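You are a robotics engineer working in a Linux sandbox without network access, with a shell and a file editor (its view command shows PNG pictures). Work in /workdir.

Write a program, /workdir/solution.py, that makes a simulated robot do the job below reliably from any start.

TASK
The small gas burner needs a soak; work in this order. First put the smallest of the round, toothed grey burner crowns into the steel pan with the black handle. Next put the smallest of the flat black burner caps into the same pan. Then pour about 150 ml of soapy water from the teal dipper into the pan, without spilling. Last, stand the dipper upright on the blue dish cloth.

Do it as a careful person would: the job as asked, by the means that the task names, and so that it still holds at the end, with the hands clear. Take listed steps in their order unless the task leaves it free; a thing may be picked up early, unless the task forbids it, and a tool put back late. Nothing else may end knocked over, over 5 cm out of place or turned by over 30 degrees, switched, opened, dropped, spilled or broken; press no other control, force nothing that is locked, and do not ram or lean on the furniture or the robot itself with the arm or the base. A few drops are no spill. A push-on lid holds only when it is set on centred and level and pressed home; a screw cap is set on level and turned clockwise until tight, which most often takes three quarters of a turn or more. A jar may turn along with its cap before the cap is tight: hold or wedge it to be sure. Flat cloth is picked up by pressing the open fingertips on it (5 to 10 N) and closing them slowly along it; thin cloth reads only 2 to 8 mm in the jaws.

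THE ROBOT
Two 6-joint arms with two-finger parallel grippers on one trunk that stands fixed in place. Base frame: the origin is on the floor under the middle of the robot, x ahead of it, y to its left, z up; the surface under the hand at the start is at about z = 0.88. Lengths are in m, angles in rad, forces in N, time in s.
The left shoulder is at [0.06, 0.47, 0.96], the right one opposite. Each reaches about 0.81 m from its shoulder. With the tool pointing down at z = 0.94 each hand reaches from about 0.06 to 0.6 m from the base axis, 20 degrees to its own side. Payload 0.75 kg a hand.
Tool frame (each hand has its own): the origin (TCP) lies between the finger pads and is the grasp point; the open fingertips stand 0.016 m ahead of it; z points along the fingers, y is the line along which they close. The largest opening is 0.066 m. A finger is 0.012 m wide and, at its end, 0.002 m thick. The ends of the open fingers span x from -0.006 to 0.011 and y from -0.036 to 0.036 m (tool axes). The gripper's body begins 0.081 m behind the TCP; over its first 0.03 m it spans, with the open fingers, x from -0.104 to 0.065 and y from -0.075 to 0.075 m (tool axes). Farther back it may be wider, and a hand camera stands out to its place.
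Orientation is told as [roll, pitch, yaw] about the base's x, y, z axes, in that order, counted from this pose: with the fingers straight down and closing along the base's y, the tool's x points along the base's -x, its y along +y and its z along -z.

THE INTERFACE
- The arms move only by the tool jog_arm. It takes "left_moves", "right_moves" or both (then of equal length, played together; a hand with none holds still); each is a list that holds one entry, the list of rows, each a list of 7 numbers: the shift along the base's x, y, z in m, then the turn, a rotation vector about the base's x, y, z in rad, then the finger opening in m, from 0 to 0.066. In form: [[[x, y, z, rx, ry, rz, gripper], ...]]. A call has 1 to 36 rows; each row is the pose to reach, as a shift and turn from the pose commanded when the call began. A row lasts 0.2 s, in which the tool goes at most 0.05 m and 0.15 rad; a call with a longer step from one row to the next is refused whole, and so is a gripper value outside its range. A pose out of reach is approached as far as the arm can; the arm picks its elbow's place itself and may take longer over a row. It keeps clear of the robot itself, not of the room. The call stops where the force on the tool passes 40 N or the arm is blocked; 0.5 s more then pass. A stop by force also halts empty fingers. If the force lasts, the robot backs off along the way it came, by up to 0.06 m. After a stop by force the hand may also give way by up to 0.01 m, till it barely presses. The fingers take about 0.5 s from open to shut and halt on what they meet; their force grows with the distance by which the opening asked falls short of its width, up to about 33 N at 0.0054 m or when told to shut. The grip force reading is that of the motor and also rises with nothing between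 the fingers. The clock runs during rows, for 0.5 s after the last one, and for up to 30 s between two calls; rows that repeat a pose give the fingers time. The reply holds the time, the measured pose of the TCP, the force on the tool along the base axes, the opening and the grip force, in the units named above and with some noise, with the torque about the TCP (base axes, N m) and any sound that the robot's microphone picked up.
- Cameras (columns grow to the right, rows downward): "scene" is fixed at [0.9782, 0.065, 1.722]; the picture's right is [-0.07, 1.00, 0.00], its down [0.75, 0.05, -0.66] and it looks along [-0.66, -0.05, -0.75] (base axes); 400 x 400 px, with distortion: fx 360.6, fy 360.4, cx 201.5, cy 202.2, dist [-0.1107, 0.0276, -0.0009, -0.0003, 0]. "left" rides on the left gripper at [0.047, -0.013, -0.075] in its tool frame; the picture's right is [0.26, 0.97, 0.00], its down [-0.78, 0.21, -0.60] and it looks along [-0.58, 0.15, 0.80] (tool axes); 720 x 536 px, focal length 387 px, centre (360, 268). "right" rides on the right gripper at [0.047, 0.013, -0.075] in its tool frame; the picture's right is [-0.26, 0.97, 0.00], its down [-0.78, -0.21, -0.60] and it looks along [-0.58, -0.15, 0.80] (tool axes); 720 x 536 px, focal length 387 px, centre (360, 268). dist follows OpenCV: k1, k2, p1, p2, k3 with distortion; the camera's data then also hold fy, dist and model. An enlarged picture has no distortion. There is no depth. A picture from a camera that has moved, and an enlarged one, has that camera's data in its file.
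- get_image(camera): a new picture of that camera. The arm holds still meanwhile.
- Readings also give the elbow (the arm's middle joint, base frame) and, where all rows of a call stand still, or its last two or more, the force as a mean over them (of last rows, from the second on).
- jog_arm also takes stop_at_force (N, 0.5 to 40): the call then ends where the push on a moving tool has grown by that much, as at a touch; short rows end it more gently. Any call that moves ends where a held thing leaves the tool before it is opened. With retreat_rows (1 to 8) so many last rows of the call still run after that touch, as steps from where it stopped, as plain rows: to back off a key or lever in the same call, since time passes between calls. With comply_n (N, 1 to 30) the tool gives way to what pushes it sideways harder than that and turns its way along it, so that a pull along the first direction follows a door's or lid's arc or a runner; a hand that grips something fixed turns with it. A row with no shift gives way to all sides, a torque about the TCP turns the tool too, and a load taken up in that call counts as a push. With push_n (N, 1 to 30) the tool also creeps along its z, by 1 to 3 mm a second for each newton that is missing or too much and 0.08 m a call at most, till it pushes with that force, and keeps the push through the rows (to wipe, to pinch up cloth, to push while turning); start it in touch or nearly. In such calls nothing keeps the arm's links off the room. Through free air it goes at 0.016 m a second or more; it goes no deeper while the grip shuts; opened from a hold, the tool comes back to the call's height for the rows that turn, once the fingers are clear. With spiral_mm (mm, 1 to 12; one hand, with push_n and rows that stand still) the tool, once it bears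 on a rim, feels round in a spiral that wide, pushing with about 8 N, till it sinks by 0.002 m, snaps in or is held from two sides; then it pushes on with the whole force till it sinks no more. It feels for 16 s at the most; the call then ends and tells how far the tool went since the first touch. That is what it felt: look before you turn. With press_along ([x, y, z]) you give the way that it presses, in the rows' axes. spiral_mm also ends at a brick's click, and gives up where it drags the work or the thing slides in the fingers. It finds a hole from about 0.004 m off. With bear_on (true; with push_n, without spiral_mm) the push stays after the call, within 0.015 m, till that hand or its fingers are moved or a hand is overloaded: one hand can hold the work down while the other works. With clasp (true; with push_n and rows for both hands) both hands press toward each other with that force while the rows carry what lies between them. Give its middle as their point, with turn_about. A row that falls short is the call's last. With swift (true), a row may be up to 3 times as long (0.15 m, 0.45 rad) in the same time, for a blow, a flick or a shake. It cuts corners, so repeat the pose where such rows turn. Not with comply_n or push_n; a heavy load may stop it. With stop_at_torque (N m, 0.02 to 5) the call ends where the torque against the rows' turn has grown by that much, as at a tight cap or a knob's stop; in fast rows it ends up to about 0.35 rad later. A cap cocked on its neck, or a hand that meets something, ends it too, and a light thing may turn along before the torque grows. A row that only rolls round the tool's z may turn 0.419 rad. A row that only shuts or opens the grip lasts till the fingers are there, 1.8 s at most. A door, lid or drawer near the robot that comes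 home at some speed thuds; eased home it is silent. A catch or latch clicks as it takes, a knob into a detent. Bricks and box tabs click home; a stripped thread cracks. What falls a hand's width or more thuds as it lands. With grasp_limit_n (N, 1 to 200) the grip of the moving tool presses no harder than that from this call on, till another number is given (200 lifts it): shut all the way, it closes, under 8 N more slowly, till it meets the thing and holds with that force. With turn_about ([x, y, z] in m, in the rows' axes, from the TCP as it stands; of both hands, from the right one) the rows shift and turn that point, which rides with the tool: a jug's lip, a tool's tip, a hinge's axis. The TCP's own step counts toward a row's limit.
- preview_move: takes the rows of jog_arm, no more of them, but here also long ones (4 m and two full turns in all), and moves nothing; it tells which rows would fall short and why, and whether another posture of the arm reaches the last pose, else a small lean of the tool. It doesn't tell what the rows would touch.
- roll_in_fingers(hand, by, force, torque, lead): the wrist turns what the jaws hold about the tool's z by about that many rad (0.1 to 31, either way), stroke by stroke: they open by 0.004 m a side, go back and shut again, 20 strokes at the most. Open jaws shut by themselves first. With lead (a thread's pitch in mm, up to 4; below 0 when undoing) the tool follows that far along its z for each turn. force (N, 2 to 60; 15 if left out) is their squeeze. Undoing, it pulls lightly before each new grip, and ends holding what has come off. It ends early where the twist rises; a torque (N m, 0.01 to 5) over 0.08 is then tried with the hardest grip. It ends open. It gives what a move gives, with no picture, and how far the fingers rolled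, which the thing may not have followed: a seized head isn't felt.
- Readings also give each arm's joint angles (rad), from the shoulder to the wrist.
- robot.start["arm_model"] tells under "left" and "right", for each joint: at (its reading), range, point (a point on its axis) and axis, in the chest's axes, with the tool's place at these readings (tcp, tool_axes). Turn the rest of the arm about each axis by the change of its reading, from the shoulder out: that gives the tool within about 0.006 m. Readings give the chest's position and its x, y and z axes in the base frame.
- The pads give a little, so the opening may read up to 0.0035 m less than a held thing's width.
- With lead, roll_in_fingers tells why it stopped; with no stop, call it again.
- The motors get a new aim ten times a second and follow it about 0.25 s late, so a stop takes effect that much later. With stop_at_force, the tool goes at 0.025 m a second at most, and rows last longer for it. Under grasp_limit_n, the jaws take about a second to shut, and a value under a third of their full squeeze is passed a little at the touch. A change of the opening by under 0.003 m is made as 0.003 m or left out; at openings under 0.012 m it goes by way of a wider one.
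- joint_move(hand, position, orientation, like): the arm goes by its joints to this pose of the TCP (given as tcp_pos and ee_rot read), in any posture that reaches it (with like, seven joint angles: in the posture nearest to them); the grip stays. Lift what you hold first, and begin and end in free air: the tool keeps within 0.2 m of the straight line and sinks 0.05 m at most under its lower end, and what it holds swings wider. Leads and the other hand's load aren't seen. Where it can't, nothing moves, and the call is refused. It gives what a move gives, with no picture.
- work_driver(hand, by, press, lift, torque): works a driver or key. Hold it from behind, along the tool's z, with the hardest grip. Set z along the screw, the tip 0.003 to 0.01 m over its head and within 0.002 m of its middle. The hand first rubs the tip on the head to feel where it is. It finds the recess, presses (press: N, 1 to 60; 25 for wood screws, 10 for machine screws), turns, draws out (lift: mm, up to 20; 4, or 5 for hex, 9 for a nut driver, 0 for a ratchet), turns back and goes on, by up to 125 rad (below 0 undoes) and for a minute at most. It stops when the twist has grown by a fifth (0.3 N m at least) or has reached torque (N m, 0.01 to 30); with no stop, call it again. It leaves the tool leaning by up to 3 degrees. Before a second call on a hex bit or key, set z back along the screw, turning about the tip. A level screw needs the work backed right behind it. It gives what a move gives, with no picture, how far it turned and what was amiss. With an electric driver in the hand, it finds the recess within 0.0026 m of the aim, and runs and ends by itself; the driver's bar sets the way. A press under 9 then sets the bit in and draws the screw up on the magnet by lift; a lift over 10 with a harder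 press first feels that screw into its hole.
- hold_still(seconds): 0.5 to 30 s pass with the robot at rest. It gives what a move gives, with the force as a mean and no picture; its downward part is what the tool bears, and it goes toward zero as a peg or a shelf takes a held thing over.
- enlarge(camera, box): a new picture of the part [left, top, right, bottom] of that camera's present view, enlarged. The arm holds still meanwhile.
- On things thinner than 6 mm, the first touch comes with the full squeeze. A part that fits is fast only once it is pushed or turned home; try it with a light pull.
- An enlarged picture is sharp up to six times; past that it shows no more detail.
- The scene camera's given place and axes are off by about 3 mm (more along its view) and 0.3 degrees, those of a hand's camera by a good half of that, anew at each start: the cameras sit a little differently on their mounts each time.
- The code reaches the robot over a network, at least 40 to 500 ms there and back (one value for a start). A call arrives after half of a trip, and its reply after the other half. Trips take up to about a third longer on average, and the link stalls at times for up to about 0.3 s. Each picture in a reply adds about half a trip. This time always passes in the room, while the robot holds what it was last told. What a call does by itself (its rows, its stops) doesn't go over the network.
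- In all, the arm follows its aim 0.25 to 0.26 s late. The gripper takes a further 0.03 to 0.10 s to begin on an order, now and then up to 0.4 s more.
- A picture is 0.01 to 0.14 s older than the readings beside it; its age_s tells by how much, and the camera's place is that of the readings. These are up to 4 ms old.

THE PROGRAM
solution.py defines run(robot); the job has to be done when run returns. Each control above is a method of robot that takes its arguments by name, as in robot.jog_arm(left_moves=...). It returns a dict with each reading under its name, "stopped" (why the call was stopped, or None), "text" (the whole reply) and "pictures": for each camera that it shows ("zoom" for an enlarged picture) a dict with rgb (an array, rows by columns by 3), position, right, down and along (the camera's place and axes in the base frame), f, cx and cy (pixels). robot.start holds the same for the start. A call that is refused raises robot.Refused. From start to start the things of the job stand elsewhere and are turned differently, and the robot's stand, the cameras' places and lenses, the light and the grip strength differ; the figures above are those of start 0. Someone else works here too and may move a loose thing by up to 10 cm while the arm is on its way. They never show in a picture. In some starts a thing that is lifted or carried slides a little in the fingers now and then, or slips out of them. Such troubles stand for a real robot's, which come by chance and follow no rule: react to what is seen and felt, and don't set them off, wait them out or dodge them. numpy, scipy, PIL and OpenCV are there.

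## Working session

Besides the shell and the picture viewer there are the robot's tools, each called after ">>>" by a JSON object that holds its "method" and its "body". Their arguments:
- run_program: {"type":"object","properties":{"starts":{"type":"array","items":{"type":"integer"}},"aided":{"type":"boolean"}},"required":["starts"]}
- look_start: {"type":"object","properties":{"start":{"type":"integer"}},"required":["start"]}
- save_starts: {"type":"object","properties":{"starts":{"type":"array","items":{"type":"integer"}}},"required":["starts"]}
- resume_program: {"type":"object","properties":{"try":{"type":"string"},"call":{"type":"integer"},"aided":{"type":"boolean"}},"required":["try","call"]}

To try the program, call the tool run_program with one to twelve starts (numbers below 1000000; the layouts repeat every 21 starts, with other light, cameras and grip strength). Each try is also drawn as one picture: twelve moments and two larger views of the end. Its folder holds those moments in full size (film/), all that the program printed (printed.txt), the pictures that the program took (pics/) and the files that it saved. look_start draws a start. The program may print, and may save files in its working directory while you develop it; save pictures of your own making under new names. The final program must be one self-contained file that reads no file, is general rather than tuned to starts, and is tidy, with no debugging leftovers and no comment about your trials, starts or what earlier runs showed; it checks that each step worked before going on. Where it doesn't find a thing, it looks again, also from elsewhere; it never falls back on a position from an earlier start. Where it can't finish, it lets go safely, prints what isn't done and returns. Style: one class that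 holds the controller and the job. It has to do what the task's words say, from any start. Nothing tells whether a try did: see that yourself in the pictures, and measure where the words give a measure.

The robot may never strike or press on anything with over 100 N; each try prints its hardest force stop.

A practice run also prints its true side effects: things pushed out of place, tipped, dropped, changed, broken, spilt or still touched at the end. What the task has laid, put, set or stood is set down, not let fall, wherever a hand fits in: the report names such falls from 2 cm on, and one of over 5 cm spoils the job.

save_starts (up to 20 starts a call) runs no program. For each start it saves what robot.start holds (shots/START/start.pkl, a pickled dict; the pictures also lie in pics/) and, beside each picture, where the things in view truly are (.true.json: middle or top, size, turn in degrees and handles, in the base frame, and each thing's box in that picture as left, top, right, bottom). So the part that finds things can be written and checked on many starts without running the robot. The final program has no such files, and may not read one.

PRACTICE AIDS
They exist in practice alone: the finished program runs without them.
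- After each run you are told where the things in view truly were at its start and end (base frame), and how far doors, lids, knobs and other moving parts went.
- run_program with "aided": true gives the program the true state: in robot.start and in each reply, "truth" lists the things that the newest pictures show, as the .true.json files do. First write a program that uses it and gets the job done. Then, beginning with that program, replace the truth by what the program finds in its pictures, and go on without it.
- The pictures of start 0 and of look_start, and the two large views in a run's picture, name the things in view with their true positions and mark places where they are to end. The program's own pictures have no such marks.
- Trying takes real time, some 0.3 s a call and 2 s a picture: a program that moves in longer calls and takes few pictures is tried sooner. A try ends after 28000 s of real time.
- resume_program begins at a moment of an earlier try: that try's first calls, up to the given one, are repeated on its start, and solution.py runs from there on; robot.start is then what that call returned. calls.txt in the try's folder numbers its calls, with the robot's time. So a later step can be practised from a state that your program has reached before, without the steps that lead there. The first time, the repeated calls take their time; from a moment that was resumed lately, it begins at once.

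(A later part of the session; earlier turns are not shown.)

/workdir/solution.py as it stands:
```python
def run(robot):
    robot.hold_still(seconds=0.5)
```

```bash
cd /workdir; sed -n 420,800p dev/main_v5.py
```

```text
        self.places, self.marks = {}, {}
        self.hold, self.blind = None, []
        self.held_back, self.full, self.poured, self.tipped = HELD_BACK, None, 0.0, 0.0
        self.take_over(self.left)
        self.take_over(self.right)

    # -------------------------------------------------------------- arms

    def describe(self, name):
        start = self.robot.start
        model, chest = start['arm_model'][name], np.array(start['chest position'])
        home, limits, points, axes = (np.delete(model[key], 2, 0) for key in ('at', 'range', 'point', 'axis'))
        limits = limits + [STOP_ROOM, -STOP_ROOM]
        limits[2, 0] = max(limits[2, 0], STRAIGHTEST_ELBOW)
        read = pose(start[name + '_tcp_pos'], Rotation.from_euler('xyz', start[name + '_ee_rot']).as_matrix() @ TOOL_DOWN)
        return Record(name=name, home=home, limits=limits.T, points=points + chest, axes=axes / norm(axes, axis=1)[:, None],
                      tool=pose(model['tcp'] + chest, Rotation.from_matrix(np.transpose(model['tool_axes'])).as_matrix()),
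                      mount=inv(read) @ view_of(start['pictures'][name]).frame, mount_shift=np.zeros(3),
                      offsets=np.zeros(6), shift=np.zeros(3), sights=[], opening=OPEN, holding=None, taken=None,
                      asked=None, sag=np.zeros(6), slack=np.zeros(6))

    def take_over(self, arm):
        """Aims the arm at its own readings, so that it is known what pose the rows of a call count from."""
        start, arm.asked = self.robot.start, arm.angles
        with suppress(self.robot.Refused):
            self.note(self.robot.joint_move(hand=arm.name, position=start[arm.name + '_tcp_pos'],
                                            orientation=start[arm.name + '_ee_rot']))
        (arm.sag,), (play,) = give(arm, arm.angles[None])
        arm.slack = np.clip(arm.asked + arm.sag - arm.angles, -play, play)

    def note(self, reply):
        for arm in (self.left, self.right):
            arm.angles = np.delete(reply[arm.name + '_joint angles'], 2)
            arm.gap = reply[arm.name + '_finger_gap']
        return reply

    def tool(self, arm):
        return true_tool(arm, arm.angles)[0]

    def jog(self, arm, path):
        """One call through rows of joint angles, with the joints' sag and play made up for.
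        False if the arm was stopped."""
        before, lag, (sags, plays) = arm.angles, arm.asked - arm.angles, give(arm, path)
        side, anchor, aims = np.clip(arm.slack / plays[0], -1, 1), arm.angles, [arm.asked]
        for angles, sag, play in zip(path, sags, plays):
            moved = np.abs(angles - anchor) > 0.002
            side = np.where(moved, np.sign(angles - anchor), side)
            anchor = np.where(moved, angles, anchor)
            aim = angles + lag + (side * play - arm.slack) - (sag - arm.sag)
            aims.append(np.clip(aim, arm.limits[0] + 0.01, arm.limits[1] - 0.01))
        frames = chain(arm, np.array(aims + aims[-1:] * 2))[0]
        spins = turn_vector(frames[1:, :3, :3] @ frames[0, :3, :3].T)
        rows = np.c_[origin(frames[1:]) - origin(frames[0]), spins, np.full(len(spins), arm.opening)]
        reply = self.note(self.robot.jog_arm(**{arm.name + '_moves': [rows.tolist()]}))
        stopped = reply['stopped'] or 'out of reach' in reply['text']
        arm.asked = arm.angles if stopped else aims[-1]
        (sag,), (play,) = give(arm, arm.angles[None])
        stuck = np.clip(arm.slack + (arm.asked - arm.angles - lag) + (sag - arm.sag), -play, play)
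        arm.slack = np.where((np.abs(arm.angles - before) > 0.002) & (not stopped), side * play, stuck)
        arm.sag = sag
        self.check_load(arm)
        return not stopped

    @staticmethod
    def check_load(arm):
        if arm.holding and arm.gap < 0.004:
            kind, arm.holding = arm.holding, None
            raise RuntimeError(f'the {kind.name} slipped out of the hand')

    def glide(self, arm, path, speed):
        """Goes along a path of joint angles, easing in and out. False if the arm was stopped."""
        path = np.clip(np.vstack([arm.angles, path]), arm.limits[0] + 0.02, arm.limits[1] - 0.02)
        frames = chain(arm, path)[0]
        shifts = norm(np.diff(origin(frames), axis=0), axis=1)
        spins = norm(turn_vector(frames[1:, :3, :3] @ frames[:-1, :3, :3].transpose(0, 2, 1)), axis=1)
        way = np.r_[0, np.cumsum(np.maximum(shifts / 0.018, spins / 0.06) / speed + 1e-9)]
        calls = int(way[-1] // 32) + 1
        share = np.linspace(0, 1, int(way[-1] / calls) + 3)[1:]
        stops = (np.arange(calls)[:, None] + share ** 2 * (3 - 2 * share)) * way[-1] / calls
        return all(self.jog(arm, np.stack([np.interp(row, way, joint) for joint in path.T], -1)) for row in stops)

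    def follow(self, arm, path, speed=1.0):
        """Goes to the end of a path. A stretched arm's own friction can stop it; it then goes on more slowly."""
        if np.isnan(path).any():
            raise RuntimeError(f'the {arm.name} arm does not reach there')
        for slower in (1, 2, 3):
            if self.glide(arm, path, speed / slower):
                return
            if arm.angles[2] > BENT_ELBOW:
                break
            path = path[np.argmin(norm(path - arm.angles, axis=1)):]
        raise RuntimeError(f'the {arm.name} arm was stopped')

    def move(self, arm, frame, speed=1.0, within=None):
        """Goes straight to the frame, and once or twice more if it comes to rest over `within` off it."""
        for _ in range(3):
            self.follow(arm, continuous(arm.angles[5], solve(arm, between(self.tool(arm), frame, 12))), speed)
            miss = inv(frame) @ self.tool(arm)
            if within is None or max(norm(origin(miss)), 0.1 * norm(turn_vector(miss[:3, :3]))) < within:
                return

    def travel(self, arm, frame):
        """Goes to the frame by way of a height that clears everything on the table."""
        stops = [arm.angles]
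        for end in (self.tool(arm), frame):
            lifts = np.linspace(max(0, TRAVEL_HEIGHT - end[2, 3]), 0, 8)
            angles = solve(arm, pose(lifts[:, None] * UP) @ end)
            stops += list(angles[margin(arm, angles) > 0.05][:1])
        stops.append(solve(arm, frame)[0])
        self.follow(arm, np.vstack([np.linspace(a, b, 12) for a, b in zip(stops, stops[1:])]))

    @staticmethod
    def before(arm, frame, back):
        """The tool's frame `back` before the given one, pitched and twisted no more than the joints need."""
        changes = block(0, np.arange(10) * -0.05, np.arange(-5, 6) * 0.05)
        frames = frame @ pose(rotation=turn(changes @ HANDLE_ROTATION)) @ pose(-UP * back)
        score = 20 * np.minimum(margin(arm, solve(arm, frames)), 0.05) - norm(changes, axis=1)
        return frames[np.argmax(score)]

    def withdraw(self, arm):
        """Draws a hand that is down among the things back along its fingers."""
        if self.tool(arm)[2, 3] < 0.97 and arm.holding is not DIPPER:
            self.move(arm, self.before(arm, self.tool(arm), 0.1), 0.5)

    def grip(self, arm, opening):
        arm.opening, arm.holding = float(np.clip(opening, 0, OPEN)), None
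        self.note(self.robot.jog_arm(**{arm.name + '_moves': [[[0, 0, 0, 0, 0, 0, arm.opening]] * 5]}))

    def grasp(self, arm, kind, place):
        """Shuts the fingers on the thing that stands at the place."""
        self.grip(arm, 0)
        if abs(arm.gap - kind.gap) > 0.009:
            self.grip(arm, OPEN)
            raise RuntimeError(f'the fingers missed the {kind.name}')
        arm.holding, arm.taken, self.hold = kind, place, inv(self.tool(arm)) @ place
        del self.places[kind.name]

    def wait(self, seconds):
        self.note(self.robot.hold_still(seconds=seconds))

    def park(self, arm):
        """Takes the hand out of the scene camera's way."""
        rest = pose([0.26, arm.points[1][1], 1.13], TOOL_DOWN)
        if arm.holding is DIPPER:
            self.carry(standing((0.4, 0.22), 2.4, CARRY_HEIGHT))
        elif norm(origin(self.tool(arm)) - origin(rest)) > 0.04:
            self.travel(arm, rest)

    def clearance(self, points, ignore=(), in_pan=False):
        """How far each cloud of points stays from the things on the table."""
        gaps = [np.ones(points.shape[:-1])]
        for name, frame in self.places.items():
            kind, local = KINDS[name], apply(inv(frame), points)
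            if name in ignore:
                continue
            radius = norm(local[..., :2], axis=-1)
            beside = kind.inside - radius if in_pan and kind is PAN else radius - kind.radius - 0.004
            above = local[..., 2] - kind.top
            gaps.append(np.hypot(np.maximum(beside, 0), np.maximum(above, 0)) + np.minimum(np.maximum(beside, above), 0))
            if kind.handle is not None:
                root, end = kind.handle
                along = np.clip((local[..., :1] - root[0]) / (end[0] - root[0]), 0, 1)
                gaps.append(norm(local - root - along * (end - root), axis=-1) - 0.012)
        return np.min(gaps, axis=(0, -1))

    # -------------------------------------------------------------- seeing

    def scene_view(self, picture):
        view = view_of(picture)
        view.frame = pose(self.scene_shift) @ view.frame
        for arm in (self.left, self.right):
            for part in hand_parts(arm.gap):
                cover(view, apply(self.tool(arm), part), 3)
        return view

    def overview(self):
        return self.scene_view(self.robot.get_image(camera='scene')['pictures']['scene'])

    def zoom(self, point, half):
        """An enlarged picture from the scene camera of what lies within `half` of the point."""
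        size = self.scene.rgb.shape[0]
        width = int(np.clip(2 * half / pixel_size(self.scene, point), size / 6, size))
        corner = np.clip(project(self.scene, point) - width / 2, 0, size - width).astype(int).tolist()
        reply = self.robot.enlarge(camera='scene', box=corner + [corner[0] + width, corner[1] + width])
        return self.scene_view(reply['pictures']['zoom'])

    def camera(self, arm):
        return self.tool(arm) @ pose(arm.mount_shift) @ arm.mount

    def hand_view(self, arm):
        view = view_of(self.robot.get_image(camera=arm.name)['pictures'][arm.name])
        view.frame = self.camera(arm)
        for side in (-1, 1):
            cover(view, apply(self.tool(arm), finger(arm.gap, side)), 12)
        if arm.holding:
            cover(view, apply(self.tool(arm), rings((0.03, 0), (0.03, 0.02))), 12)
        return view

    def spot(self, view, kind, near, half, spread, height=TABLE):
        """The frame of the thing of this kind that the picture shows best within `half` of `near`, or None."""
        known, best, best_share = self.places.get(kind.name), None, kind.share
        lowered = Record(**{**vars(view), 'frame': pose(UP * (TABLE - height)) @ view.frame})
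        places = list(candidates(lowered, kind, near, half)[:4])
        for place in places + ([origin(known)] if known is not None and apart(known, pose(near)) < 0.01 else []):
            direction, clear = (0.0, 1.0) if kind.handle is None else handle_direction(view, kind, place)
            if clear < 0.4:
                if known is None or apart(known, pose(place)) > 0.025:
                    continue
                direction = yaw_of(known)
            frame, share = fit(view, kind, standing(place, direction, height), spread, 0.005)
            if kind.handle is None and (is_toothed(view, frame) != kind.toothed
                                        or height == TABLE and not stands_free(view, frame)):
                continue
            if share > best_share:
                best, best_share = frame, share
        return best

    def look_for(self, kind, near, half):
        """Looks with the scene camera; what it finds also serves the hands as a landmark."""
        view = self.zoom(np.r_[near[:2], TABLE + kind.top / 2], max(half, 0.03) + (0.03 if kind.handle is None else 0.16))
        if self.left.holding:
            cover(view, apply(self.dipper(), DIPPER_BOWL), 3)
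        frame = self.spot(view, kind, near, half, (0.01, 0.01, 1e-6, 1e-6, 1e-6, 0.05))
        if frame is not None:
            mark = self.marks.get(kind.name)
            if mark is None or norm(mark.place - origin(frame)) > 0.004:
                self.marks[kind.name] = Record(place=origin(frame), error=0.004 if kind is CROWN else 0.002)
            self.places[kind.name] = frame
        return frame is not None

    def check_place(self, kind, within):
        """Breaks off if the scene camera shows that the thing has been moved."""
        place = self.places[kind.name]
        if self.look_for(kind, origin(place), 0.12) and apart(place, self.places[kind.name]) > within:
            raise RuntimeError(f'the {kind.name} is not where it was')
        self.places[kind.name] = place

    def find(self, kind):
        """Finds a thing wherever it stands: at its last place, in the whole scene, and else with a hand."""
        known = self.places.get(kind.name)
        if known is not None and self.look_for(kind, origin(known), 0.02):
            return
        self.park(self.left)
        self.park(self.right)
        middle, half = (np.array([0.5, 0, TABLE]), 0.6) if known is None else (origin(known), 0.2)
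        for _ in range(2):
            places = candidates(self.overview(), kind, middle, half)
            places = [place for place in places if 0.17 < place[0] < 0.75 and not self.in_pan(place, kind)]
            if any(self.look_for(kind, place, kind.radius) for place in places[:8]):
                return
        arm = self.left if kind is DIPPER else self.right
        places = arm.points[1] + np.vstack([reach * heading(np.sign(-arm.points[1][1]) * np.array([0.1, 0.5, 0.9, 1.2]))
                                            for reach in (0.3, 0.48)])
        likeliest = origin(self.places['pan']) if known is None and 'pan' in self.places else middle
        for place in sorted(places * [1, 1, 0] + UP * TABLE, key=lambda place: norm(place - likeliest)):
            if self.peer(arm, place, 0.22) and self.sight(arm, kind, place, 0.15):
                return
        self.places.pop(kind.name, None)
        raise RuntimeError(f'the {kind.name} is nowhere to be seen')

    def in_pan(self, place, kind):
        return kind is not PAN and 'pan' in self.places and norm((place - origin(self.places['pan']))[:2]) < PAN.radius

    def peer(self, arm, point, distance, twist=0.0, lean=0.2):
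        """Brings the hand where its camera sees the point between the fingertips. False if it cannot."""
        outward = bearing(arm.points[1], point)
        leans = lean + np.arange(0, 0.7, 0.1)
        rotations = turn(UP * outward) @ turn(leans[:, None] * [0, -1, 0]) @ turn(UP * twist) @ TOOL_DOWN
        frames = pose(point - rotations @ [0.03 - 0.4 * distance, 0, distance], rotations)
        good = margin(arm, solve(arm, frames)) > 0.1
        if good.any():
            self.travel(arm, frames[np.argmax(good)])
        return good.any()

    def sight(self, arm, kind, near=None, half=0.12):
        """Looks for a thing with the hand's camera, and learns from it how the arm's readings err."""
        sure = len(arm.sights) >= 3
        tilt = 0.02 if sure or kind is CROWN else 0.07
        spread = (0.01, 0.01, 0.004 if sure else 0.015, tilt, tilt, 0.05)
        view = self.hand_view(arm)
        frame = self.spot(view, kind, origin(self.places[kind.name]) if near is None else near, half, spread)
        if frame is None or self.in_pan(origin(frame), kind):
            return False
        mark = self.marks.get(kind.name)
        if mark is None or norm((mark.place - origin(frame))[:2]) > (0.012 if sure else 0.06):
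            mark = self.marks[kind.name] = Record(place=origin(standing(origin(frame))), error=0.03)
        seen = inv(view.frame) @ frame
        arm.sights.append(Record(angles=arm.angles, seen=seen, mark=mark, kind=kind))
        self.calibrate(arm)
        frame = self.camera(arm) @ seen
        self.places[kind.name] = standing(origin(frame), yaw_of(frame), (frame[2, 3] + TABLE) / 2)
        return True

    @staticmethod
    def calibrate(arm):
        """Fits the offsets of the arm's joints, foot and camera to all that its camera has seen."""
        marks = list({id(sight.mark): sight.mark for sight in arm.sights}.values())
        which = [[id(mark) for mark in marks].index(id(sight.mark)) for sight in arm.sights]
        angles, seen = (np.array([getattr(sight, key) for sight in arm.sights]) for key in ('angles', 'seen'))
        middles = np.array([pose(UP * sight.kind.height) for sight in arm.sights])
        errors = 0.001 + 0.004 * norm(origin(seen), axis=1)[:, None]
        tilt_errors = np.array([[sight.kind.tilt_error] for sight in arm.sights])
        spread = np.r_[0.015, 0.015, 0.015, 0.05, 0.05, 0.02, 0.01, 0.01, 0.004, [0.0015] * 3]

        def cost(x):
            arm.offsets, arm.shift, arm.mount_shift = np.split(x[:12] * spread, [6, 9])
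            places = np.array([mark.place + np.r_[shift * mark.error, 0]
                               for mark, shift in zip(marks, x[12:].reshape(-1, 2))])
            found = true_tool(arm, angles) @ pose(arm.mount_shift) @ arm.mount @ seen @ middles
            misses = (origin(found) - origin(middles) - places[which]) / errors
            return np.r_[x, misses.ravel(), (found[:, :2, 2] / tilt_errors).ravel()]

        cost(least_squares(cost, np.zeros(12 + 2 * len(marks)), loss='soft_l1', f_scale=1.5).x)

    def learn_arm(self, arm, kind, distance):
        """Looks at a thing from three sides, so that the arm's error is known before the hand goes near."""
        for twist, lean, more in ((0.0, 0.2, 0.05), (1.1, 0.4, 0.0), (-1.1, 0.1, 0.02)):
            if self.peer(arm, origin(self.places[kind.name]) + UP * kind.height, distance + more, twist, lean):
                self.sight(arm, kind)

    def range_scene(self):
        """Corrects the scene camera's distance by the size at which it shows the standing dipper."""
        place = self.places['dipper']
        view = self.zoom(origin(place) + UP * 0.05, 0.115)
        frame, share = fit(view, DIPPER, place, (0.02, 0.02, 0.02, 1e-6, 1e-6, 0.02), 0.003)
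        if share > 0.6:
            self.scene_shift = self.scene_shift + origin(place) - origin(frame)
            self.marks.clear()

    def see_cloth(self):
        """The middle of the blue cloth as the scene camera shows it now, or None."""
        view, step = self.overview(), 0.004
        if self.left.holding or 'dipper' in self.places:
            cover(view, apply(self.dipper() if self.left.holding else self.places['dipper'], DIPPER_BOWL), 2)
        cells = level_grid((0.55, 0), TABLE, 0.55, step)
        colours, free = sample(view.rgb, project(view, cells)), sample(view.free, project(view, cells))
        shade = colours.mean(2) * free
        white = np.median(colours[shade > np.percentile(shade[shade > 0], 60)], axis=0)
        red, green, blue = np.moveaxis(colours / white, 2, 0)
        votes = np.float32(free * np.where((red < 0.72 * blue) & (red > 0.45 * blue) & (green < 0.93 * blue) & (blue > 0.3), 1, -0.3))
        around = level_grid((0, 0), 0, 0.148, step)
        squares = [np.float32(np.abs(around @ turn(UP * yaw)).max(-1) < CLOTH_SIDE / 2) for yaw in np.arange(16) * np.pi / 32]
        score = np.max([cv2.filter2D(votes, -1, square / square.sum()) for square in squares], axis=0)
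        return cells[score > score.max() - 0.005].mean(0) if score.max() > 0.15 else None

    def find_cloth(self):
        middle = self.see_cloth()
        if middle is None:
            self.park(self.left)
            self.park(self.right)
            middle = self.see_cloth()
        if middle is None:
            raise RuntimeError('the cloth is nowhere to be seen')
        return middle

    # -------------------------------------------------------------- crown and cap

    def plan_pinch(self, kind):
        """The tool's frame for taking a part from the table, with level fingertips clear of its neighbours."""
        arm, place = self.right, origin(self.places[kind.name])
        yaws, pitches, _ = block(np.arange(-12, 12) * np.pi / 12, np.arange(-5, 6) * 0.125, 0).T
        rotations = turn(yaws[:, None] * UP) @ turn(pitches[:, None] * [0, 1, 0]) @ TOOL_DOWN
        lowest = np.sign(-rotations[:, 2, 0].round(3))
        tips = np.c_[0.002 + 0.004 * lowest, 0 * lowest, 0 * lowest + 0.016]
        frames = pose(place + UP * kind.tips, rotations) @ pose(-tips)
        angles = solve(arm, frames)
        reach = np.minimum(margin(arm, angles), margin(arm, solve(arm, pose(UP * 0.11) @ frames)))
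        room = self.clearance(apply(frames, np.vstack([fingers(OPEN), PALM])), ignore=[kind.name])
        score = 30 * np.minimum(room, 0.03) + 3 * np.minimum(reach, 0.2) - np.abs(np.abs(pitches) - PINCH_PITCH)
        score -= 0.05 * np.abs(np.nan_to_num(angles[:, 5])) + 0.5 * (pitches < 0)
        best = np.argmax(np.where(reach > 0.03, score, -np.inf))
        if reach[best] <= 0.03 or room[best] < -0.003:
            raise RuntimeError(f'the hand cannot get at the {kind.name}')
        return inv(pose(place)) @ frames[best]

    def close_in(self, arm, kind, aim, backs):
        """Goes down to a thing step by step, seeing after each step that it is still there."""
        self.travel(arm, aim(self.places[kind.name], backs[0]))
        for back in backs:
            place = self.places[kind.name]
            self.move(arm, aim(place, back), 0.5, 0.003)
```

```bash
cd /workdir; sed -n 800,1190p dev/main_v5.py
```

```text
            self.move(arm, aim(place, back), 0.5, 0.003)
            seen = self.sight(arm, kind) or self.look_for(kind, origin(place), 0.02)
            if not seen or apart(place, self.places[kind.name]) > 0.015:
                raise RuntimeError(f'the {kind.name} is not where it was')

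    def pick(self, kind):
        """Takes the part and lifts it just off the table."""
        arm = self.right
        self.grip(arm, OPEN)
        self.find(PAN)
        self.find(kind)
        pinch = self.plan_pinch(kind)

        def aim(place, back=0.0):
            return pose(origin(place) + UP * back) @ pinch

        self.close_in(arm, kind, aim, (0.11, 0.06, kind.top + 0.012 - kind.tips))
        place = self.places[kind.name]
        self.move(arm, aim(place, kind.top + 0.008 - kind.tips), 0.3, 0.0012)
        with suppress(RuntimeError):
            self.move(arm, aim(place), 0.3)
            if self.tool(arm)[2, 3] - aim(place)[2, 3] > 0.002 - min(kind.tips, 0):
                self.move(arm, aim(place), 0.3)
        self.grasp(arm, kind, standing(origin(self.tool(arm) @ inv(pinch))))
        self.move(arm, pose(UP * SKIM_HEIGHT) @ self.tool(arm), 0.6)

    def load(self):
        """Points of the right hand's fingers and of the part in them, in the tool's frame."""
        kind = self.right.holding
        part = rings((kind.radius, kind.rim), (0.01, 0), count=24)
        return np.vstack([fingers(self.right.gap + LETTING_GO), apply(self.hold, part)])

    def room_for_load(self, frames):
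        """How far the right hand and its part stay from the things, whether they are outside the pan or in it."""
        points = apply(frames, self.load())
        return np.minimum(np.maximum(self.clearance(points), self.clearance(points, in_pan=True)),
                          self.clearance(apply(frames, PALM)))

    def low_way(self, goal):
        """Joint angles that turn the hand and take it to the goal, with its part no higher than the things
        in the way demand, for a part that slips should not fall far. Also returns how many of them stay low."""
        arm, end = self.right, solve(self.right, goal)[0]
        if np.isnan(end).any():
            raise RuntimeError('the right arm does not reach there')
        stops = [arm.angles, np.r_[arm.angles[:5], end[5]], end]
        frames = true_tool(arm, np.vstack([np.linspace(a, b, 25) for a, b in zip(stops, stops[1:])]))
        frames[:, 2, 3] += TABLE - apply(frames, self.load())[..., 2].min(1)
        heights = np.arange(SKIM_HEIGHT, 0.14, 0.005)[:, None]
        tight = self.room_for_load(pose(heights * UP)[:, None] @ frames) < 0.02
        heights = maximum_filter1d(np.maximum(tight * (heights + 0.005), SKIM_HEIGHT).max(0), 5)
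        path = np.vstack([solve(arm, pose(heights[:, None] * UP) @ frames), end])
        reached = margin(arm, path) > -0.02
        return continuous(arm.angles[5], path[reached]), np.argmax(np.r_[heights, 1][reached] > SKIM_HEIGHT + 0.012)

    def plan_setting(self, kind):
        """The tool's frame for letting a part go low in the pan. The crown goes in the middle and the cap is leant
        on it, so that the water gets under both. The hand leans, so that its widening fingers pass the rim."""
        arm, pan = self.right, origin(self.places['pan']) * [1, 1, 0]
        outward = bearing(arm.points[1], pan)
        spins, leans, _ = block(outward + np.arange(-11, 12) * np.pi / 12, np.arange(10) * 0.075, 0).T
        rotations = turn((spins[:, None] + np.pi) * UP) @ turn(leans[:, None] * [0, 1, 0]) @ TOOL_DOWN
        turned = pose(-rotations @ origin(self.hold) * [1, 1, 0], rotations)
        turned[:, 2, 3] = TABLE + PAN.floor - apply(turned, self.load())[..., 2].min(1)
        offsets, heights, _ = block(np.arange(9) * 0.004, (0.003, 0.008, 0.014, 0.021), 0).T
        spots = offsets[:, None, None] * heading(spins) + heights[:, None, None] * UP
        frames = (pose(pan + spots) @ turned).reshape(-1, 4, 4)
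        parts = frames @ self.hold
        stretch = norm(apply(frames @ inv(arm.tool), arm.points[4:5])[:, 0] - arm.points[1], axis=1)
        score = 3 * np.minimum(self.room_for_load(frames), 0.002) - np.maximum(stretch - EASY_REACH, 0)
        score += 0.03 * parts[:, 2, 2] - parts[:, 2, 3] - 0.1 * stretch
        if 'crown' in self.places:
            score -= 2 * np.abs(norm((origin(parts) - origin(self.places['crown']))[:, :2], axis=1) - LEANING)
        else:
            score -= 0.4 * norm((origin(parts) - pan)[:, :2], axis=1)
        for batch in np.array_split(frames[np.argsort(-score)], 40):
            reach = np.minimum(margin(arm, solve(arm, batch)), margin(arm, solve(arm, self.over_pan(batch))))
            if reach.max() > 0.08:
                return batch[np.argmax(reach > 0.08)]
        raise RuntimeError('the hand cannot get into the pan')

    def over_pan(self, setting):
        return pose(UP * 0.1 + 0.03 * heading(bearing(origin(self.places['pan']), self.right.points[1]))) @ setting

    def set_in_pan(self, kind):
        """Carries the part up to the pan, over its rim and down into it, and lets it go there."""
        arm, setting = self.right, self.plan_setting(kind)
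        to_middle = (origin(self.places['pan']) - origin(setting @ self.hold)) * [1, 1, 0]
        path, low = self.low_way(pose(0.7 * to_middle + UP * 0.03) @ setting)
        self.follow(arm, path[:max(low, 1)], 1.4)
        self.check_place(PAN, 0.006)
        self.follow(arm, path[low:])
        self.move(arm, pose(UP * 0.02) @ setting, 0.5, 0.002)
        self.move(arm, setting, 0.3, 0.003)
        if self.tool(arm)[2, 3] - setting[2, 3] > 0.018:
            raise RuntimeError(f'the {kind.name} does not get down into the pan')
        self.places[kind.name] = standing(origin(self.tool(arm) @ self.hold), height=TABLE + PAN.floor)
        self.grip(arm, arm.gap + LETTING_GO)
        self.move(arm, self.over_pan(setting), 0.4)

    def put_back(self):
        """Sets the part in the right hand down where it was taken from."""
        arm, place = self.right, self.right.taken @ inv(self.hold)
        self.follow(arm, self.low_way(pose(UP * SKIM_HEIGHT) @ place)[0])
        self.move(arm, pose(UP * 0.002) @ place, 0.3)
        self.places[arm.holding.name] = arm.taken
        self.grip(arm, OPEN)

    def lies_in_pan(self, kind):
        """Looks into the pan for the part, from another side if need be."""
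        arm, expected = self.right, self.places.pop(kind.name, None)
        self.grip(arm, OPEN)
        for twist in (0.0, 1.2, -1.2):
            if self.peer(arm, origin(self.places['pan']), 0.2, twist, 0.15):
                self.sight(arm, PAN)
                spread = (0.01, 0.01, 0.008, 0.15, 0.15, 0.05)
                frame = self.spot(self.hand_view(arm), kind, origin(self.places['pan']), 0.045, spread, TABLE + PAN.floor)
                if frame is not None and self.in_pan(origin(frame), kind):
                    self.places[kind.name] = frame if expected is None or apart(expected, frame) > 0.025 else expected
                    return True
        return False

    def put_in_pan(self, kind):
        if self.right.holding is not kind:
            if kind.name not in self.places and self.lies_in_pan(kind):
                return
            self.pick(kind)
        self.set_in_pan(kind)
        if not self.lies_in_pan(kind):
            raise RuntimeError(f'the {kind.name} is not to be seen in the pan')

    # -------------------------------------------------------------- the dipper

    def take_dipper(self):
        """Takes the dipper by its handle and lifts it just off the table."""
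        arm = self.left

        def aim(place, back):
            return self.before(arm, place @ HANDLE_GRIP, back)

        self.park(self.right)
        self.grip(arm, OPEN)
        self.find(PAN)
        self.find(DIPPER)
        if len(arm.sights) < 3:
            self.learn_arm(arm, DIPPER, 0.17)
        self.close_in(arm, DIPPER, aim, (0.13, 0.085))
        place = self.places['dipper']
        for back in (0.045, 0.0):
            self.move(arm, aim(place, back), 0.4, 0.002)
            self.check_place(DIPPER, 0.012)
        self.grasp(arm, DIPPER, self.places['dipper'])
        self.watch_dipper()
        inward = heading(bearing(origin(self.tool(arm)), arm.points[1]))
        lifted = pose(UP * 0.028 + np.arange(4)[:, None] * 0.015 * inward) @ self.tool(arm)
        self.move(arm, lifted[np.argmax(np.minimum(margin(arm, solve(arm, lifted)), 0.08))], 0.15, 0.006)
        self.hold = self.hold @ pose(GRIPPED, turn([0, -0.06, 0])) @ pose(-GRIPPED)
        self.watch_dipper()

    def dipper(self):
        return self.tool(self.left) @ self.hold

    def watch_dipper(self):
        """Sees how the dipper hangs in the hand. Returns the picture, or None if it does not show that."""
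        expected = self.dipper()
        view = self.zoom(apply(expected, np.array([[0.02, 0, 0.055]]))[0], 0.115)
        for slip in sorted(block(0, np.arange(-1, 5) * -0.1, (-0.08, 0, 0.08)), key=norm):
            guess = expected @ pose(BEARING, turn(slip)) @ pose(-BEARING)
            frame, share = fit(view, DIPPER, guess, (0.004, 0.004, 0.004, 0.06, 0.06, 0.04), 0.008, GRIPPED)
            if share > 0.28:
                self.hold = inv(self.tool(self.left)) @ frame
                return view
        return None

    def room_for(self, frames):
        """The left arm's joint angles with the dipper at the frames, and how far it then stays from the pan."""
        arm, shape = self.left, frames.shape[:-2]
        angles = solve(arm, frames @ inv(self.hold)).reshape(*shape, 6)
        body = apply(frames, np.vstack([DIPPER_BODY, apply(inv(self.hold), np.vstack([fingers(0.02), PALM])[::3])]))
        return angles, self.clearance(body, ignore=['crown', 'cap'])

    def bring(self, frames, speed):
        """Takes the dipper through the frames, and rights it if the fingers tell that it has slid meanwhile."""
        arm, gap = self.left, self.left.gap
        self.follow(arm, continuous(arm.angles[5], solve(arm, frames @ inv(self.hold))), speed)
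        if abs(arm.gap - gap) > 0.0015:
            self.steady(frames[-1])

    def steady(self, frame, within=0.003):
        """Brings the dipper itself to a frame near by, however it now hangs in the hand."""
        self.watch_dipper()
        self.move(self.left, frame @ inv(self.hold), 0.3, within)

    def carry(self, goal):
        """Takes the level dipper over the pan's height to the goal, by a way that the wrist can follow."""
        arm, now = self.left, self.dipper()
        start, share = np.r_[origin(now), yaw_of(now)], np.linspace(0, 1, 10)[1:, None]
        ways, detours = [], []
        for laps in (0, -np.sign(wrap(yaw_of(goal) - start[3]))):
            end = np.r_[origin(goal), start[3] + wrap(yaw_of(goal) - start[3]) + 2 * np.pi * laps]
            above = np.r_[end[:2], max(end[2], CARRY_HEIGHT), end[3]]
            for x, y, part in block((-0.1, -0.05, 0), (-0.06, 0, 0.06), (0, 0.15, 0.3)):
                stops = [start, np.r_[start[:2] + (x, y), max(start[2], CARRY_HEIGHT), start[3] + part * (end[3] - start[3])],
                         above, end]
                ways.append(np.vstack([a + share * (b - a) for a, b in zip(stops, stops[1:])]))
                detours.append(2 * np.hypot(x, y) + (0.1 + part) * abs(end[3] - start[3]) / 4)
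        ways = np.array(ways)
        frames = pose(ways[..., :3], turn(ways[..., 3].reshape(-1, 1) * UP).reshape(*ways.shape[:2], 3, 3))
        angles, room = self.room_for(frames)
        reach = margin(arm, continuous(arm.angles[5], angles))
        score = 10 * np.minimum(reach, 0.12) + 60 * np.minimum(room, 0.025) + np.minimum(np.nan_to_num(angles[..., 2]), 1)
        best = np.argmax(score.min(1) + score.mean(1) - detours)
        if reach[best].min() < -0.02 or room[best].min() < 0:
            raise RuntimeError('there is no way to carry the dipper')
        for leg in np.split(frames[best], [9, 14, 18]):
            if norm(leg[-1] - self.dipper()) > 0.01:
                self.bring(leg, 0.6)

    def pouring(self, azimuth, tilts):
        """The dipper's frames with its foot just over the pan, tilted to its spout."""
        tilts = np.atleast_1d(tilts)
        heights = np.interp(tilts, (0, DRY_TILT), (CARRY_HEIGHT, TABLE + PAN.top + 0.012))
        feet = origin(self.places['pan']) * [1, 1, 0] - FOOT_BEHIND * heading(azimuth) + heights[:, None] * UP
        return pose(feet, turn(UP * (azimuth + np.pi / 2)) @ turn(tilts[:, None] * [1, 0, 0])) @ pose(-DIPPER_FOOT)

    def plan_pour(self):
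        """The direction to pour in: free of the pan's handle, easy on the arm and open to the scene camera."""
        azimuths = np.radians(np.arange(-40, 111, 10))
        angles, room = self.room_for(np.array([self.pouring(azimuth, np.arange(7) * 0.11) for azimuth in azimuths]))
        camera = bearing(origin(self.places['pan']), origin(self.scene.frame))
        score = 10 * np.minimum(margin(self.left, angles), 0.2) + 200 * np.minimum(room, 0.008)
        score = (score + 3 * np.minimum(np.nan_to_num(angles[..., 2]), 1.35)).min(1)
        score += 1.5 * np.minimum(np.abs(wrap(azimuths + np.pi / 2 - camera)), 1.0) - 0.1 * np.abs(azimuths - 0.4)
        for blind in self.blind:
            score -= np.abs(azimuths - blind) < 0.3
        return azimuths[np.argmax(score)]

    def hover(self, azimuth):
        """Holds the dipper level over the pan, and sees that the pan is still there."""
        level = self.pouring(azimuth, 0)[0]
        if apart(self.dipper(), level) > 0.02:
            self.carry(level)
        self.steady(level)
        self.check_place(PAN, 0.006)

    def gauge(self, azimuth):
        """Millilitres in the level dipper, read from the water's edge on its far wall."""
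        for _ in range(3):
            self.wait(2.0)
            view = self.watch_dipper()
            if view is not None:
                line = water_line(view, self.dipper())
                if np.isfinite(line).sum() >= 12:
                    return water_below(0, UP * np.nanpercentile(line, 30))
        self.blind.append(azimuth)
        raise RuntimeError('the water in the dipper is not to be seen')

    def tilt_for(self, kept):
        """The tilt at which so many millilitres stay in the dipper."""
        tilts = np.linspace(1.3, 0.05, 126)
        return np.interp(kept - self.held_back, [water_below(tilt, DIPPER_LIP) for tilt in tilts], tilts)

    def tip(self, azimuth, dry, tilt):
        """Tips the dipper to the tilt, slowly from where it is still `dry`, lets it run off and rights it."""
        self.bring(self.pouring(azimuth, np.linspace(0, dry, 8)), 0.5)
        self.steady(self.pouring(azimuth, dry)[0])
        self.check_place(PAN, 0.006)
        self.bring(self.pouring(azimuth, np.linspace(dry, tilt, 8)), 0.1)
        self.wait(6.0)
        self.watch_dipper()
        self.tipped = np.arcsin(self.dipper()[2, 1])
        self.bring(self.pouring(azimuth, np.linspace(tilt, dry, 8)), 0.5)
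        self.wait(2.0)
        self.bring(self.pouring(azimuth, np.linspace(dry, 0, 8)), 0.5)

    def pour(self):
        """Pours a little less than is wanted, measures what has left the dipper and makes up the rest."""
        if not self.left.holding:
            self.take_dipper()
        else:
            self.find(PAN)
        azimuth = self.plan_pour()
        for _ in range(TRIES):
            self.hover(azimuth)
            water = self.gauge(azimuth)
            self.full = self.full or water
            self.poured = self.full - water
            if self.poured > WANTED_ML - 14:
                return
            if self.tipped:
                self.held_back = np.clip(water - water_below(self.tipped, DIPPER_LIP), HELD_BACK - 50, HELD_BACK + 50)
            tilt = self.tilt_for(self.full - WANTED_ML + (0 if self.tipped else 2))
            self.tip(azimuth, max(self.tilt_for(water) - 0.08, DRY_TILT), tilt)
        raise RuntimeError('the water does not run as it should')

    def plan_standing(self, place):
        """The dipper's frame at the place, turned so that the arm reaches it well and clear of the pan."""
        yaws = np.radians(np.arange(60, 241, 10))
        frames = pose(place, turn(yaws[:, None] * UP))[:, None] @ pose(np.array([0, 0.05, 0.12])[:, None] * UP)
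        angles, room = self.room_for(frames)
        score = 2 * np.minimum(margin(self.left, angles), 0.6).min(1) + 60 * np.minimum(room, 0.03).min(1)
        return frames[np.argmax(score - 0.3 * np.abs(yaws - 2.6)), 0]

    def set_down(self, goal):
        """Lowers the dipper from just over the goal till it stands, and lets it go."""
        arm = self.left
        for height in (0.02, 0.006):
            self.steady(pose(UP * height) @ goal, 0.004)
        for _ in range(2):
            self.watch_dipper()
            with suppress(RuntimeError):
                self.move(arm, pose(-UP * 0.001) @ goal @ inv(self.hold), 0.12)
            self.watch_dipper()
            if self.dipper()[2, 3] < TABLE + 0.005:
                break
        self.places['dipper'] = standing(origin(self.dipper()), yaw_of(self.dipper()))
        self.grip(arm, OPEN)
        self.withdraw(arm)

    def stand_dipper(self):
        if not self.left.holding:
            self.take_dipper()
        goal = self.plan_standing(self.find_cloth())
        self.carry(pose(UP * 0.05) @ goal)
        cloth = self.see_cloth()
        if cloth is None or norm(cloth - origin(goal)) > 0.025:
            raise RuntimeError('the cloth is not where it was')
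        self.set_down(goal)
        self.park(self.left)
        self.find(DIPPER)
        if norm(self.find_cloth() - origin(self.places['dipper'])) > 0.04:
            raise RuntimeError('the dipper does not stand on the cloth')

    # -------------------------------------------------------------- the job

    def survey(self):
        """Finds the things of the job and learns how the right arm's readings err."""
        self.find(DIPPER)
        self.range_scene()
        for kind in (DIPPER, PAN, CAP, CROWN):
            self.find(kind)
        self.learn_arm(self.right, CAP, 0.15)
        if self.peer(self.right, origin(self.places['pan']), 0.2, 0.0, 0.15):
            self.sight(self.right, PAN)

    def draw_back(self):
        """Frees the right hand and takes both hands out of the way."""
        if self.right.holding:
            self.put_back()
        for arm in (self.right, self.left):
            self.withdraw(arm)
            self.park(arm)

    def persist(self, step):
        """Does a step. Where it goes wrong, the hands draw back and it begins anew from what is then seen."""
        for tries_left in reversed(range(TRIES)):
            try:
                return step()
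            except (RuntimeError, self.robot.Refused) as trouble:
                if not tries_left:
                    raise
                print(f'Trying again: {trouble}.')
            with suppress(RuntimeError, self.robot.Refused):
                self.draw_back()

    def let_go(self):
        """Puts what the hands hold back where it was taken from, and takes them clear."""
        if self.left.holding:
            self.carry(pose(UP * 0.04) @ self.left.taken)
            self.set_down(self.left.taken)
        self.draw_back()

    def run(self):
        steps = [('find the things', self.survey),
                 ('put the crown into the pan', lambda: self.put_in_pan(CROWN)),
                 ('put the cap into the pan', lambda: self.put_in_pan(CAP)),
                 ('pour the water', self.pour),
                 ('stand the dipper on the cloth', self.stand_dipper)]
        try:
            while steps:
                self.persist(steps[0][1])
                del steps[0]
            print(f'Done; about {self.poured:.0f} ml were poured.')
        except (RuntimeError, self.robot.Refused) as trouble:
            with suppress(RuntimeError, self.robot.Refused):
                self.persist(self.let_go)
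            print(f'Gave up, as {trouble}; {self.poured:.0f} ml were poured. Not done: {", ".join(name for name, _ in steps)}.')


def run(robot):
    Soak(robot).run()
```

```bash
cd /workdir; cat dev/harness.py; cat dev/exp_parts.py; diff dev/main_v5.py dev/main.py; cp dev/main_v5.py solution.py; ls runs | tail -30
```

```text
# ======== debug harness (practice only) ========
import pickle, time, traceback, functools
np.set_printoptions(precision=4, suppress=True, linewidth=200)
LOG=[]; TRUTH={}; OUT=[]
def say(*a): OUT.append(' '.join(str(x) for x in a))
def true_place(name):
    key={'pan':'milk pan','dipper':'water dipper','cap':'small burner cap','crown':'small burner crown','cloth':'dish cloth'}[name]
    t=TRUTH.get(key)
    if t is None: return np.full(3,np.nan)
    if name in('pan','dipper'):
        p=np.array(t['handles'][0])-{'pan':.16,'dipper':.135}[name]*heading(np.radians(t['yaw'])); p[2]=t['foot_top_z'][0]; return p
    return np.r_[t['centre'][:2],t.get('foot_top_z',[.88])[0]]
class Spy:
    def __init__(s,r):
        s.r=r; s.start=r.start; s.Refused=r.Refused; s.t=0; s.add('start',{},r.start)
    def add(s,n,k,o):
        for t in o.get('truth',[]): TRUTH[t['name']]=t
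        s.t=o.get('time_s',s.t)
        o=dict(o); o['pictures']={c:{**p,'rgb':None,'jpg':cv2.imencode('.png' if c=='zoom' else '.jpg',p['rgb'],[cv2.IMWRITE_JPEG_QUALITY,95])[1]} for c,p in o.get('pictures',{}).items()}
        LOG.append((n,k,o))
        x=[l for l in o.get('text','').split('\n') if not l.startswith(('left_','right_','time','chest','taken')) and 'joints allow' not in l and 'times;' not in l and l]
        if n!='start' and (x or o.get('stopped')): say('   >>',len(LOG)-1,o.get('stopped'),x)
    def __getattr__(s,n):
        def f(**k):
            o=getattr(s.r,n)(**k); s.add(n,k,o); return o
        return f
def brief(x):
    if isinstance(x,Record): return getattr(x,'name','view')
    if isinstance(x,np.ndarray) and x.shape==(4,4): return f'<{origin(x)} y{np.degrees(yaw_of(x)):.0f} l{np.degrees(lean_of(x)):.1f}>'
    if isinstance(x,np.ndarray): return str(x) if x.size<8 else '[..]'
    if isinstance(x,float): return f'{x:.4g}'
    if callable(x) or isinstance(x,(list,tuple)): return '.'
    return str(x)
DEPTH=[0]; STATE=[]
def trace(name,extra=None):
    if not hasattr(Soak,name): return
    f=getattr(Soak,name)
    @functools.wraps(f)
    def g(s,*a,**k):
        DEPTH[0]+=1; n0=len(LOG); c=time.process_time()
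        try: r=f(s,*a,**k)
        except RuntimeError as e:
            say(' '*(DEPTH[0]-1)+f'[{n0}-{len(LOG)-1} t{s.robot.t:.0f}] {name}({", ".join(map(brief,a))}) !! {e}'); raise
        finally: DEPTH[0]-=1
        say(' '*DEPTH[0]+f'[{n0}-{len(LOG)-1} t{s.robot.t:.0f} c{time.process_time()-c:.1f}] {name}({", ".join(map(brief,a))}) -> {brief(r)}',extra(s,r,*a) if extra else '')
        return r
    setattr(Soak,name,g)
def err(s,kind):
    return f'err {((origin(s.places[kind.name])-true_place(kind.name))*1000).round(1)} yaw {np.degrees(yaw_of(s.places[kind.name])):.1f}' if kind.name in s.places else ''
def moved(s,r,arm,frame,*a):
    t=s.tool(arm); return f'miss {((origin(t)-origin(frame))*1000).round(1)} {np.degrees(turn_vector(t[:3,:3]@frame[:3,:3].T)).round(1)} F {LOG[-1][2].get(arm.name+"_force")} m {margin(arm,arm.angles):.2f}'
trace('move',moved); trace('travel',moved)
trace('grip',lambda s,r,arm,*a:f'gap {arm.gap} F {LOG[-1][2].get(arm.name+"_force")} z {s.tool(arm)[2,3]:.4f}')
trace('look_for',lambda s,r,k,*a:err(s,k))
trace('sight',lambda s,r,arm,k,*a:err(s,k)+f' dq {np.degrees(arm.offsets).round(1)} T {(arm.shift*1000).round(1)} m {(arm.mount_shift*1000).round(1)}')
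trace('lies_in_pan',lambda s,r,k:err(s,k)+f' true rel {((true_place(k.name)-true_place("pan"))*1000).round(1)} tilt {TRUTH.get("small burner "+k.name,{}).get("tilt")} pan {true_place("pan")}')
def held(s,*a):
    t=TRUTH.get('water dipper',{}); d=s.dipper(); H=apply(d,np.array([[.135,0,.082]]))[0]
    if 'handles' not in t: return f'D {brief(d)} gap {s.left.gap}'
    return f"D {brief(d)} tiltxy {np.degrees(np.arcsin(d[2,:2])).round(1)} true tilt {t.get('tilt')} yaw {t.get('yaw')} foot {t.get('foot_top_z')} low {apply(d,DIPPER_BODY)[:,2].min():.4f} dH {((H-t['handles'][0])*1000).round(1)} gap {s.left.gap}"
for n in ['watch_dipper','carry','bring']: trace(n,held)
for n in ['plan_pinch','plan_setting','pick','set_in_pan','take_dipper','pour','stand_dipper','set_down','plan_pour','plan_standing','find','survey','put_in_pan','hover']: trace(n)
trace('see_cloth',lambda s,r:f'true {true_place("cloth")}')
trace('tip',lambda s,*a:f'tipped {np.degrees(s.tipped):.2f}')
trace('gauge',lambda s,r,*a:f'poured {(s.full or r)-r:.0f} held_back {r-water_below(s.tipped,DIPPER_LIP):.0f}')
trace('range_scene',lambda s,r:f'{s.scene_shift}')
JOGS=[]
_jog=Soak.jog
def jog(s,arm,path):
    b=(arm.angles.copy(),arm.asked.copy(),arm.slack.copy()); r=_jog(s,arm,path)
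    JOGS.append((len(LOG)-1,arm.name,getattr(arm.holding,'name',None),*b,np.array(path),arm.angles.copy(),arm.asked.copy(),arm.slack.copy())); return r
Soak.jog=jog
_fit=fit
def fit(view,kind,frame,*a):
    r=_fit(view,kind,frame,*a)
    say(' '*DEPTH[0]+f' . fit {kind.name} pic {len(LOG)-1} {brief(r[0])} share {r[1]:.2f}')
    STATE.append((len(LOG)-1,kind.name,view.frame.copy(),frame,r[0],r[1]))
    return r
def run(robot):
    spy=Spy(robot); s=None
    try:
        s=Soak(spy); (experiment if 'experiment' in globals() else Soak.run)(s)
    except Exception: say(traceback.format_exc()); print(traceback.format_exc()[-300:])
    finally:
        if s is not None and 'pan' in s.places and 'experiment' not in globals(): s.zoom(origin(s.places['pan'])+UP*.03,.09); STATE.append((len(LOG)-1,'end',s.scene_shift,s.places))
        open('trace.txt','w').write('\n'.join(OUT)+'\n')
        pickle.dump(LOG,open('log.pkl','wb')); pickle.dump(STATE,open('fits.pkl','wb')); pickle.dump(JOGS,open('jogs.pkl','wb'))
trace('check_place'); trace('put_back'); trace('draw_back')
trace('low_way',lambda s,r,*a:f'low {r[1]} of {len(r[0])}')
def followed(s,r,arm,path,*a):
    t=s.tool(arm); e=true_tool(arm,path[-1])[0]
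    return f'at {origin(t)} miss {((origin(t)-origin(e))*1000).round(1)} q3 {arm.angles[2]:.2f} gap {arm.gap}'

_follow=Soak.follow
def follow(s,arm,path,*a):
    n0=len(LOG); r=_follow(s,arm,path,*a)
    if arm is s.right and arm.holding: say(' '*DEPTH[0]+f'[{n0}-{len(LOG)-1} t{s.robot.t:.0f}] follow',followed(s,r,arm,path))
    return r
Soak.follow=follow
def capstate(s,*a):
    t=TRUTH.get('small burner cap',{}); o=LOG[-1][2]
    if 'centre' not in t: return ''
    c=np.array(t['centre']); p=true_place('pan'); e=origin(s.places['pan'])-p if 'pan' in s.places else 0*p
    return f"cap tilt {t.get('tilt')} r {norm((c-p)[:2])*1e3:.1f} z {(c[2]-.88)*1e3:.1f} in tool {(apply(inv(s.tool(s.right)),(c+e*[1,1,0])[None])[0]*1e3).round(1)} gap {s.right.gap}"
trace('take_deeper',capstate); trace('plan_propping',lambda s,r:brief(r[1]) if r is not None else '')
for n in ('grip','move'):
    def wrapit(n=n,f=getattr(Soak,n)):
        def g(s,arm,*a):
            r=f(s,arm,*a)
            if arm is s.right and sys._getframe(1).f_code.co_name=='take_deeper': say(' '*DEPTH[0],'   #',n,capstate(s))
            return r
        setattr(Soak,n,g)
    wrapit()
import sys
def experiment(s):
    s.persist(s.survey); s.persist(lambda:s.put_in_pan(CROWN)); s.persist(lambda:s.put_in_pan(CAP))
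    s.draw_back(); s.zoom(origin(s.places['pan'])+UP*.03,.09)
_grasp=Soak.grasp
def grasp(s,arm,kind,place):
    if lean_of(place)>.5: s.hand_view(arm); s.zoom(origin(place),.07)
    return _grasp(s,arm,kind,place)
Soak.grasp=grasp
17d16
< PINCH_PITCH = 0.25
19a19,20
> PROPPED_TILT = 1.05
> DEEPER = 0.012
346c347
<                rim=0.012, tips=0.001,
---
>                rim=0.012, tips=0.001, pitch=0.25,
350c351
<              rim=0.001, tips=-0.003,
---
>              rim=0.001, tips=-0.003, pitch=0.375,
353c354
< PAN = Record(name='pan', radius=0.068, height=0.071, top=0.072, inside=0.064, floor=0.004,
---
> PAN = Record(name='pan', radius=0.068, height=0.071, top=0.072, inside=0.064, outside=0.0655, floor=0.004,
788c789
<         score = 30 * np.minimum(room, 0.03) + 3 * np.minimum(reach, 0.2) - np.abs(np.abs(pitches) - PINCH_PITCH)
---
>         score = 30 * np.minimum(room, 0.03) + 3 * np.minimum(reach, 0.2) - np.abs(np.abs(pitches) - kind.pitch)
824c825,832
<         self.move(arm, pose(UP * SKIM_HEIGHT) @ self.tool(arm), 0.6)
---
>         pan = self.places['pan']
>         away = max(0, 0.145 - apart(pan, place)) * heading(bearing(origin(pan), origin(place)))
>         self.lift(arm, UP * SKIM_HEIGHT + np.array([[1], [0.5], [0]]) * away, 0.6)
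> 
>     def lift(self, arm, shifts, speed, within=None):
>         """Shifts the hand by the first of the shifts that the arm makes with ease."""
>         lifted = pose(shifts) @ self.tool(arm)
>         self.move(arm, lifted[np.argmax(np.minimum(margin(arm, solve(arm, lifted)), 0.08))], speed, within)
853a862,898
>     def plan_propping(self):
>         """The tool's frames before and at the place where the cap in the hand stands on its edge against the pan's
>         outer wall, or None if the hand cannot bring it there."""
>         arm, pan = self.right, origin(self.places['pan'])
>         pitch = np.arcsin(self.hold[0, 2]) - PROPPED_TILT
>         tilted = pose(rotation=turn([0, pitch, 0]) @ TOOL_DOWN)
>         cap = apply(tilted @ self.hold, CAP.parts[0][0])
>         tilted[:3, 3] = -PAN.outside - 0.002 - cap[:, 0].max(), 0, -cap[:, 2].min()
>         sides = np.arange(-8, 9) * 0.2
>         around = pose(np.r_[pan[:2], TABLE], turn((bearing(arm.points[1], pan) + sides[:, None]) * UP))
>         frames = np.stack([around @ pose((-0.045, 0, SKIM_HEIGHT)) @ tilted, around @ tilted], 1)
>         reach = margin(arm, solve(arm, frames)).reshape(-1, 2).min(1)
>         room = self.clearance(apply(frames, PALM)).min(1)
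>         good = (reach > 0.08) & (room > 0.01) & (pitch > -0.85)
>         score = 5 * np.minimum(reach, 0.3) + 30 * np.minimum(room, 0.025) - 0.2 * np.abs(sides)
>         score -= 5 * norm(origin(frames[:, 0]) - origin(self.tool(arm)), axis=1)
>         return frames[np.argmax(np.where(good, score, -np.inf))] if good.any() else None
> 
>     def take_deeper(self):
>         """A flat cap comes off the table by the very fingertips. To hold it safely over the pan's rim,
>         the hand props it against the pan and takes it anew."""
>         arm, frames = self.right, self.plan_propping()
>         if frames is None:
>             return
>         before, propped = frames
>         taken, place = arm.taken, propped @ self.hold
>         self.follow(arm, self.low_way(before)[0], 1.4)
>         self.check_place(PAN, 0.006)
>         self.move(arm, pose(0.2 * (origin(before) - origin(propped))) @ propped, 0.4, 0.002)
>         self.move(arm, propped, 0.3, 0.002)
>         self.places['cap'] = standing(origin(place))
>         self.grip(arm, arm.gap + LETTING_GO)
>         self.move(arm, pose(DEEPER * 0.55 * (propped[:3, 2] - UP)) @ propped, 0.3, 0.003)
>         self.grasp(arm, CAP, place)
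>         arm.taken = taken
>         self.move(arm, before, 0.6)
> 
925a971,972
>             if kind is CAP:
>                 self.take_deeper()
953,954c1000
<         lifted = pose(UP * 0.028 + np.arange(4)[:, None] * 0.015 * inward) @ self.tool(arm)
<         self.move(arm, lifted[np.argmax(np.minimum(margin(arm, solve(arm, lifted)), 0.08))], 0.15, 0.006)
---
>         self.lift(arm, UP * 0.028 + np.arange(4)[:, None] * 0.015 * inward, 0.15, 0.006)
022_start55
022_start57
023_start42
023_start44
023_start49
023_start57
024_start40
024_start48
024_start51
024_start52
024_start55
024_start57
025_start40
026_start55
026_start58
026_start59
026_start60
026_start61
026_start62
026_start63
026_start64
026_start65
026_start66
026_start67
026_start68
027_start58
027_start62
027_start63
027_start67
028_start40
```

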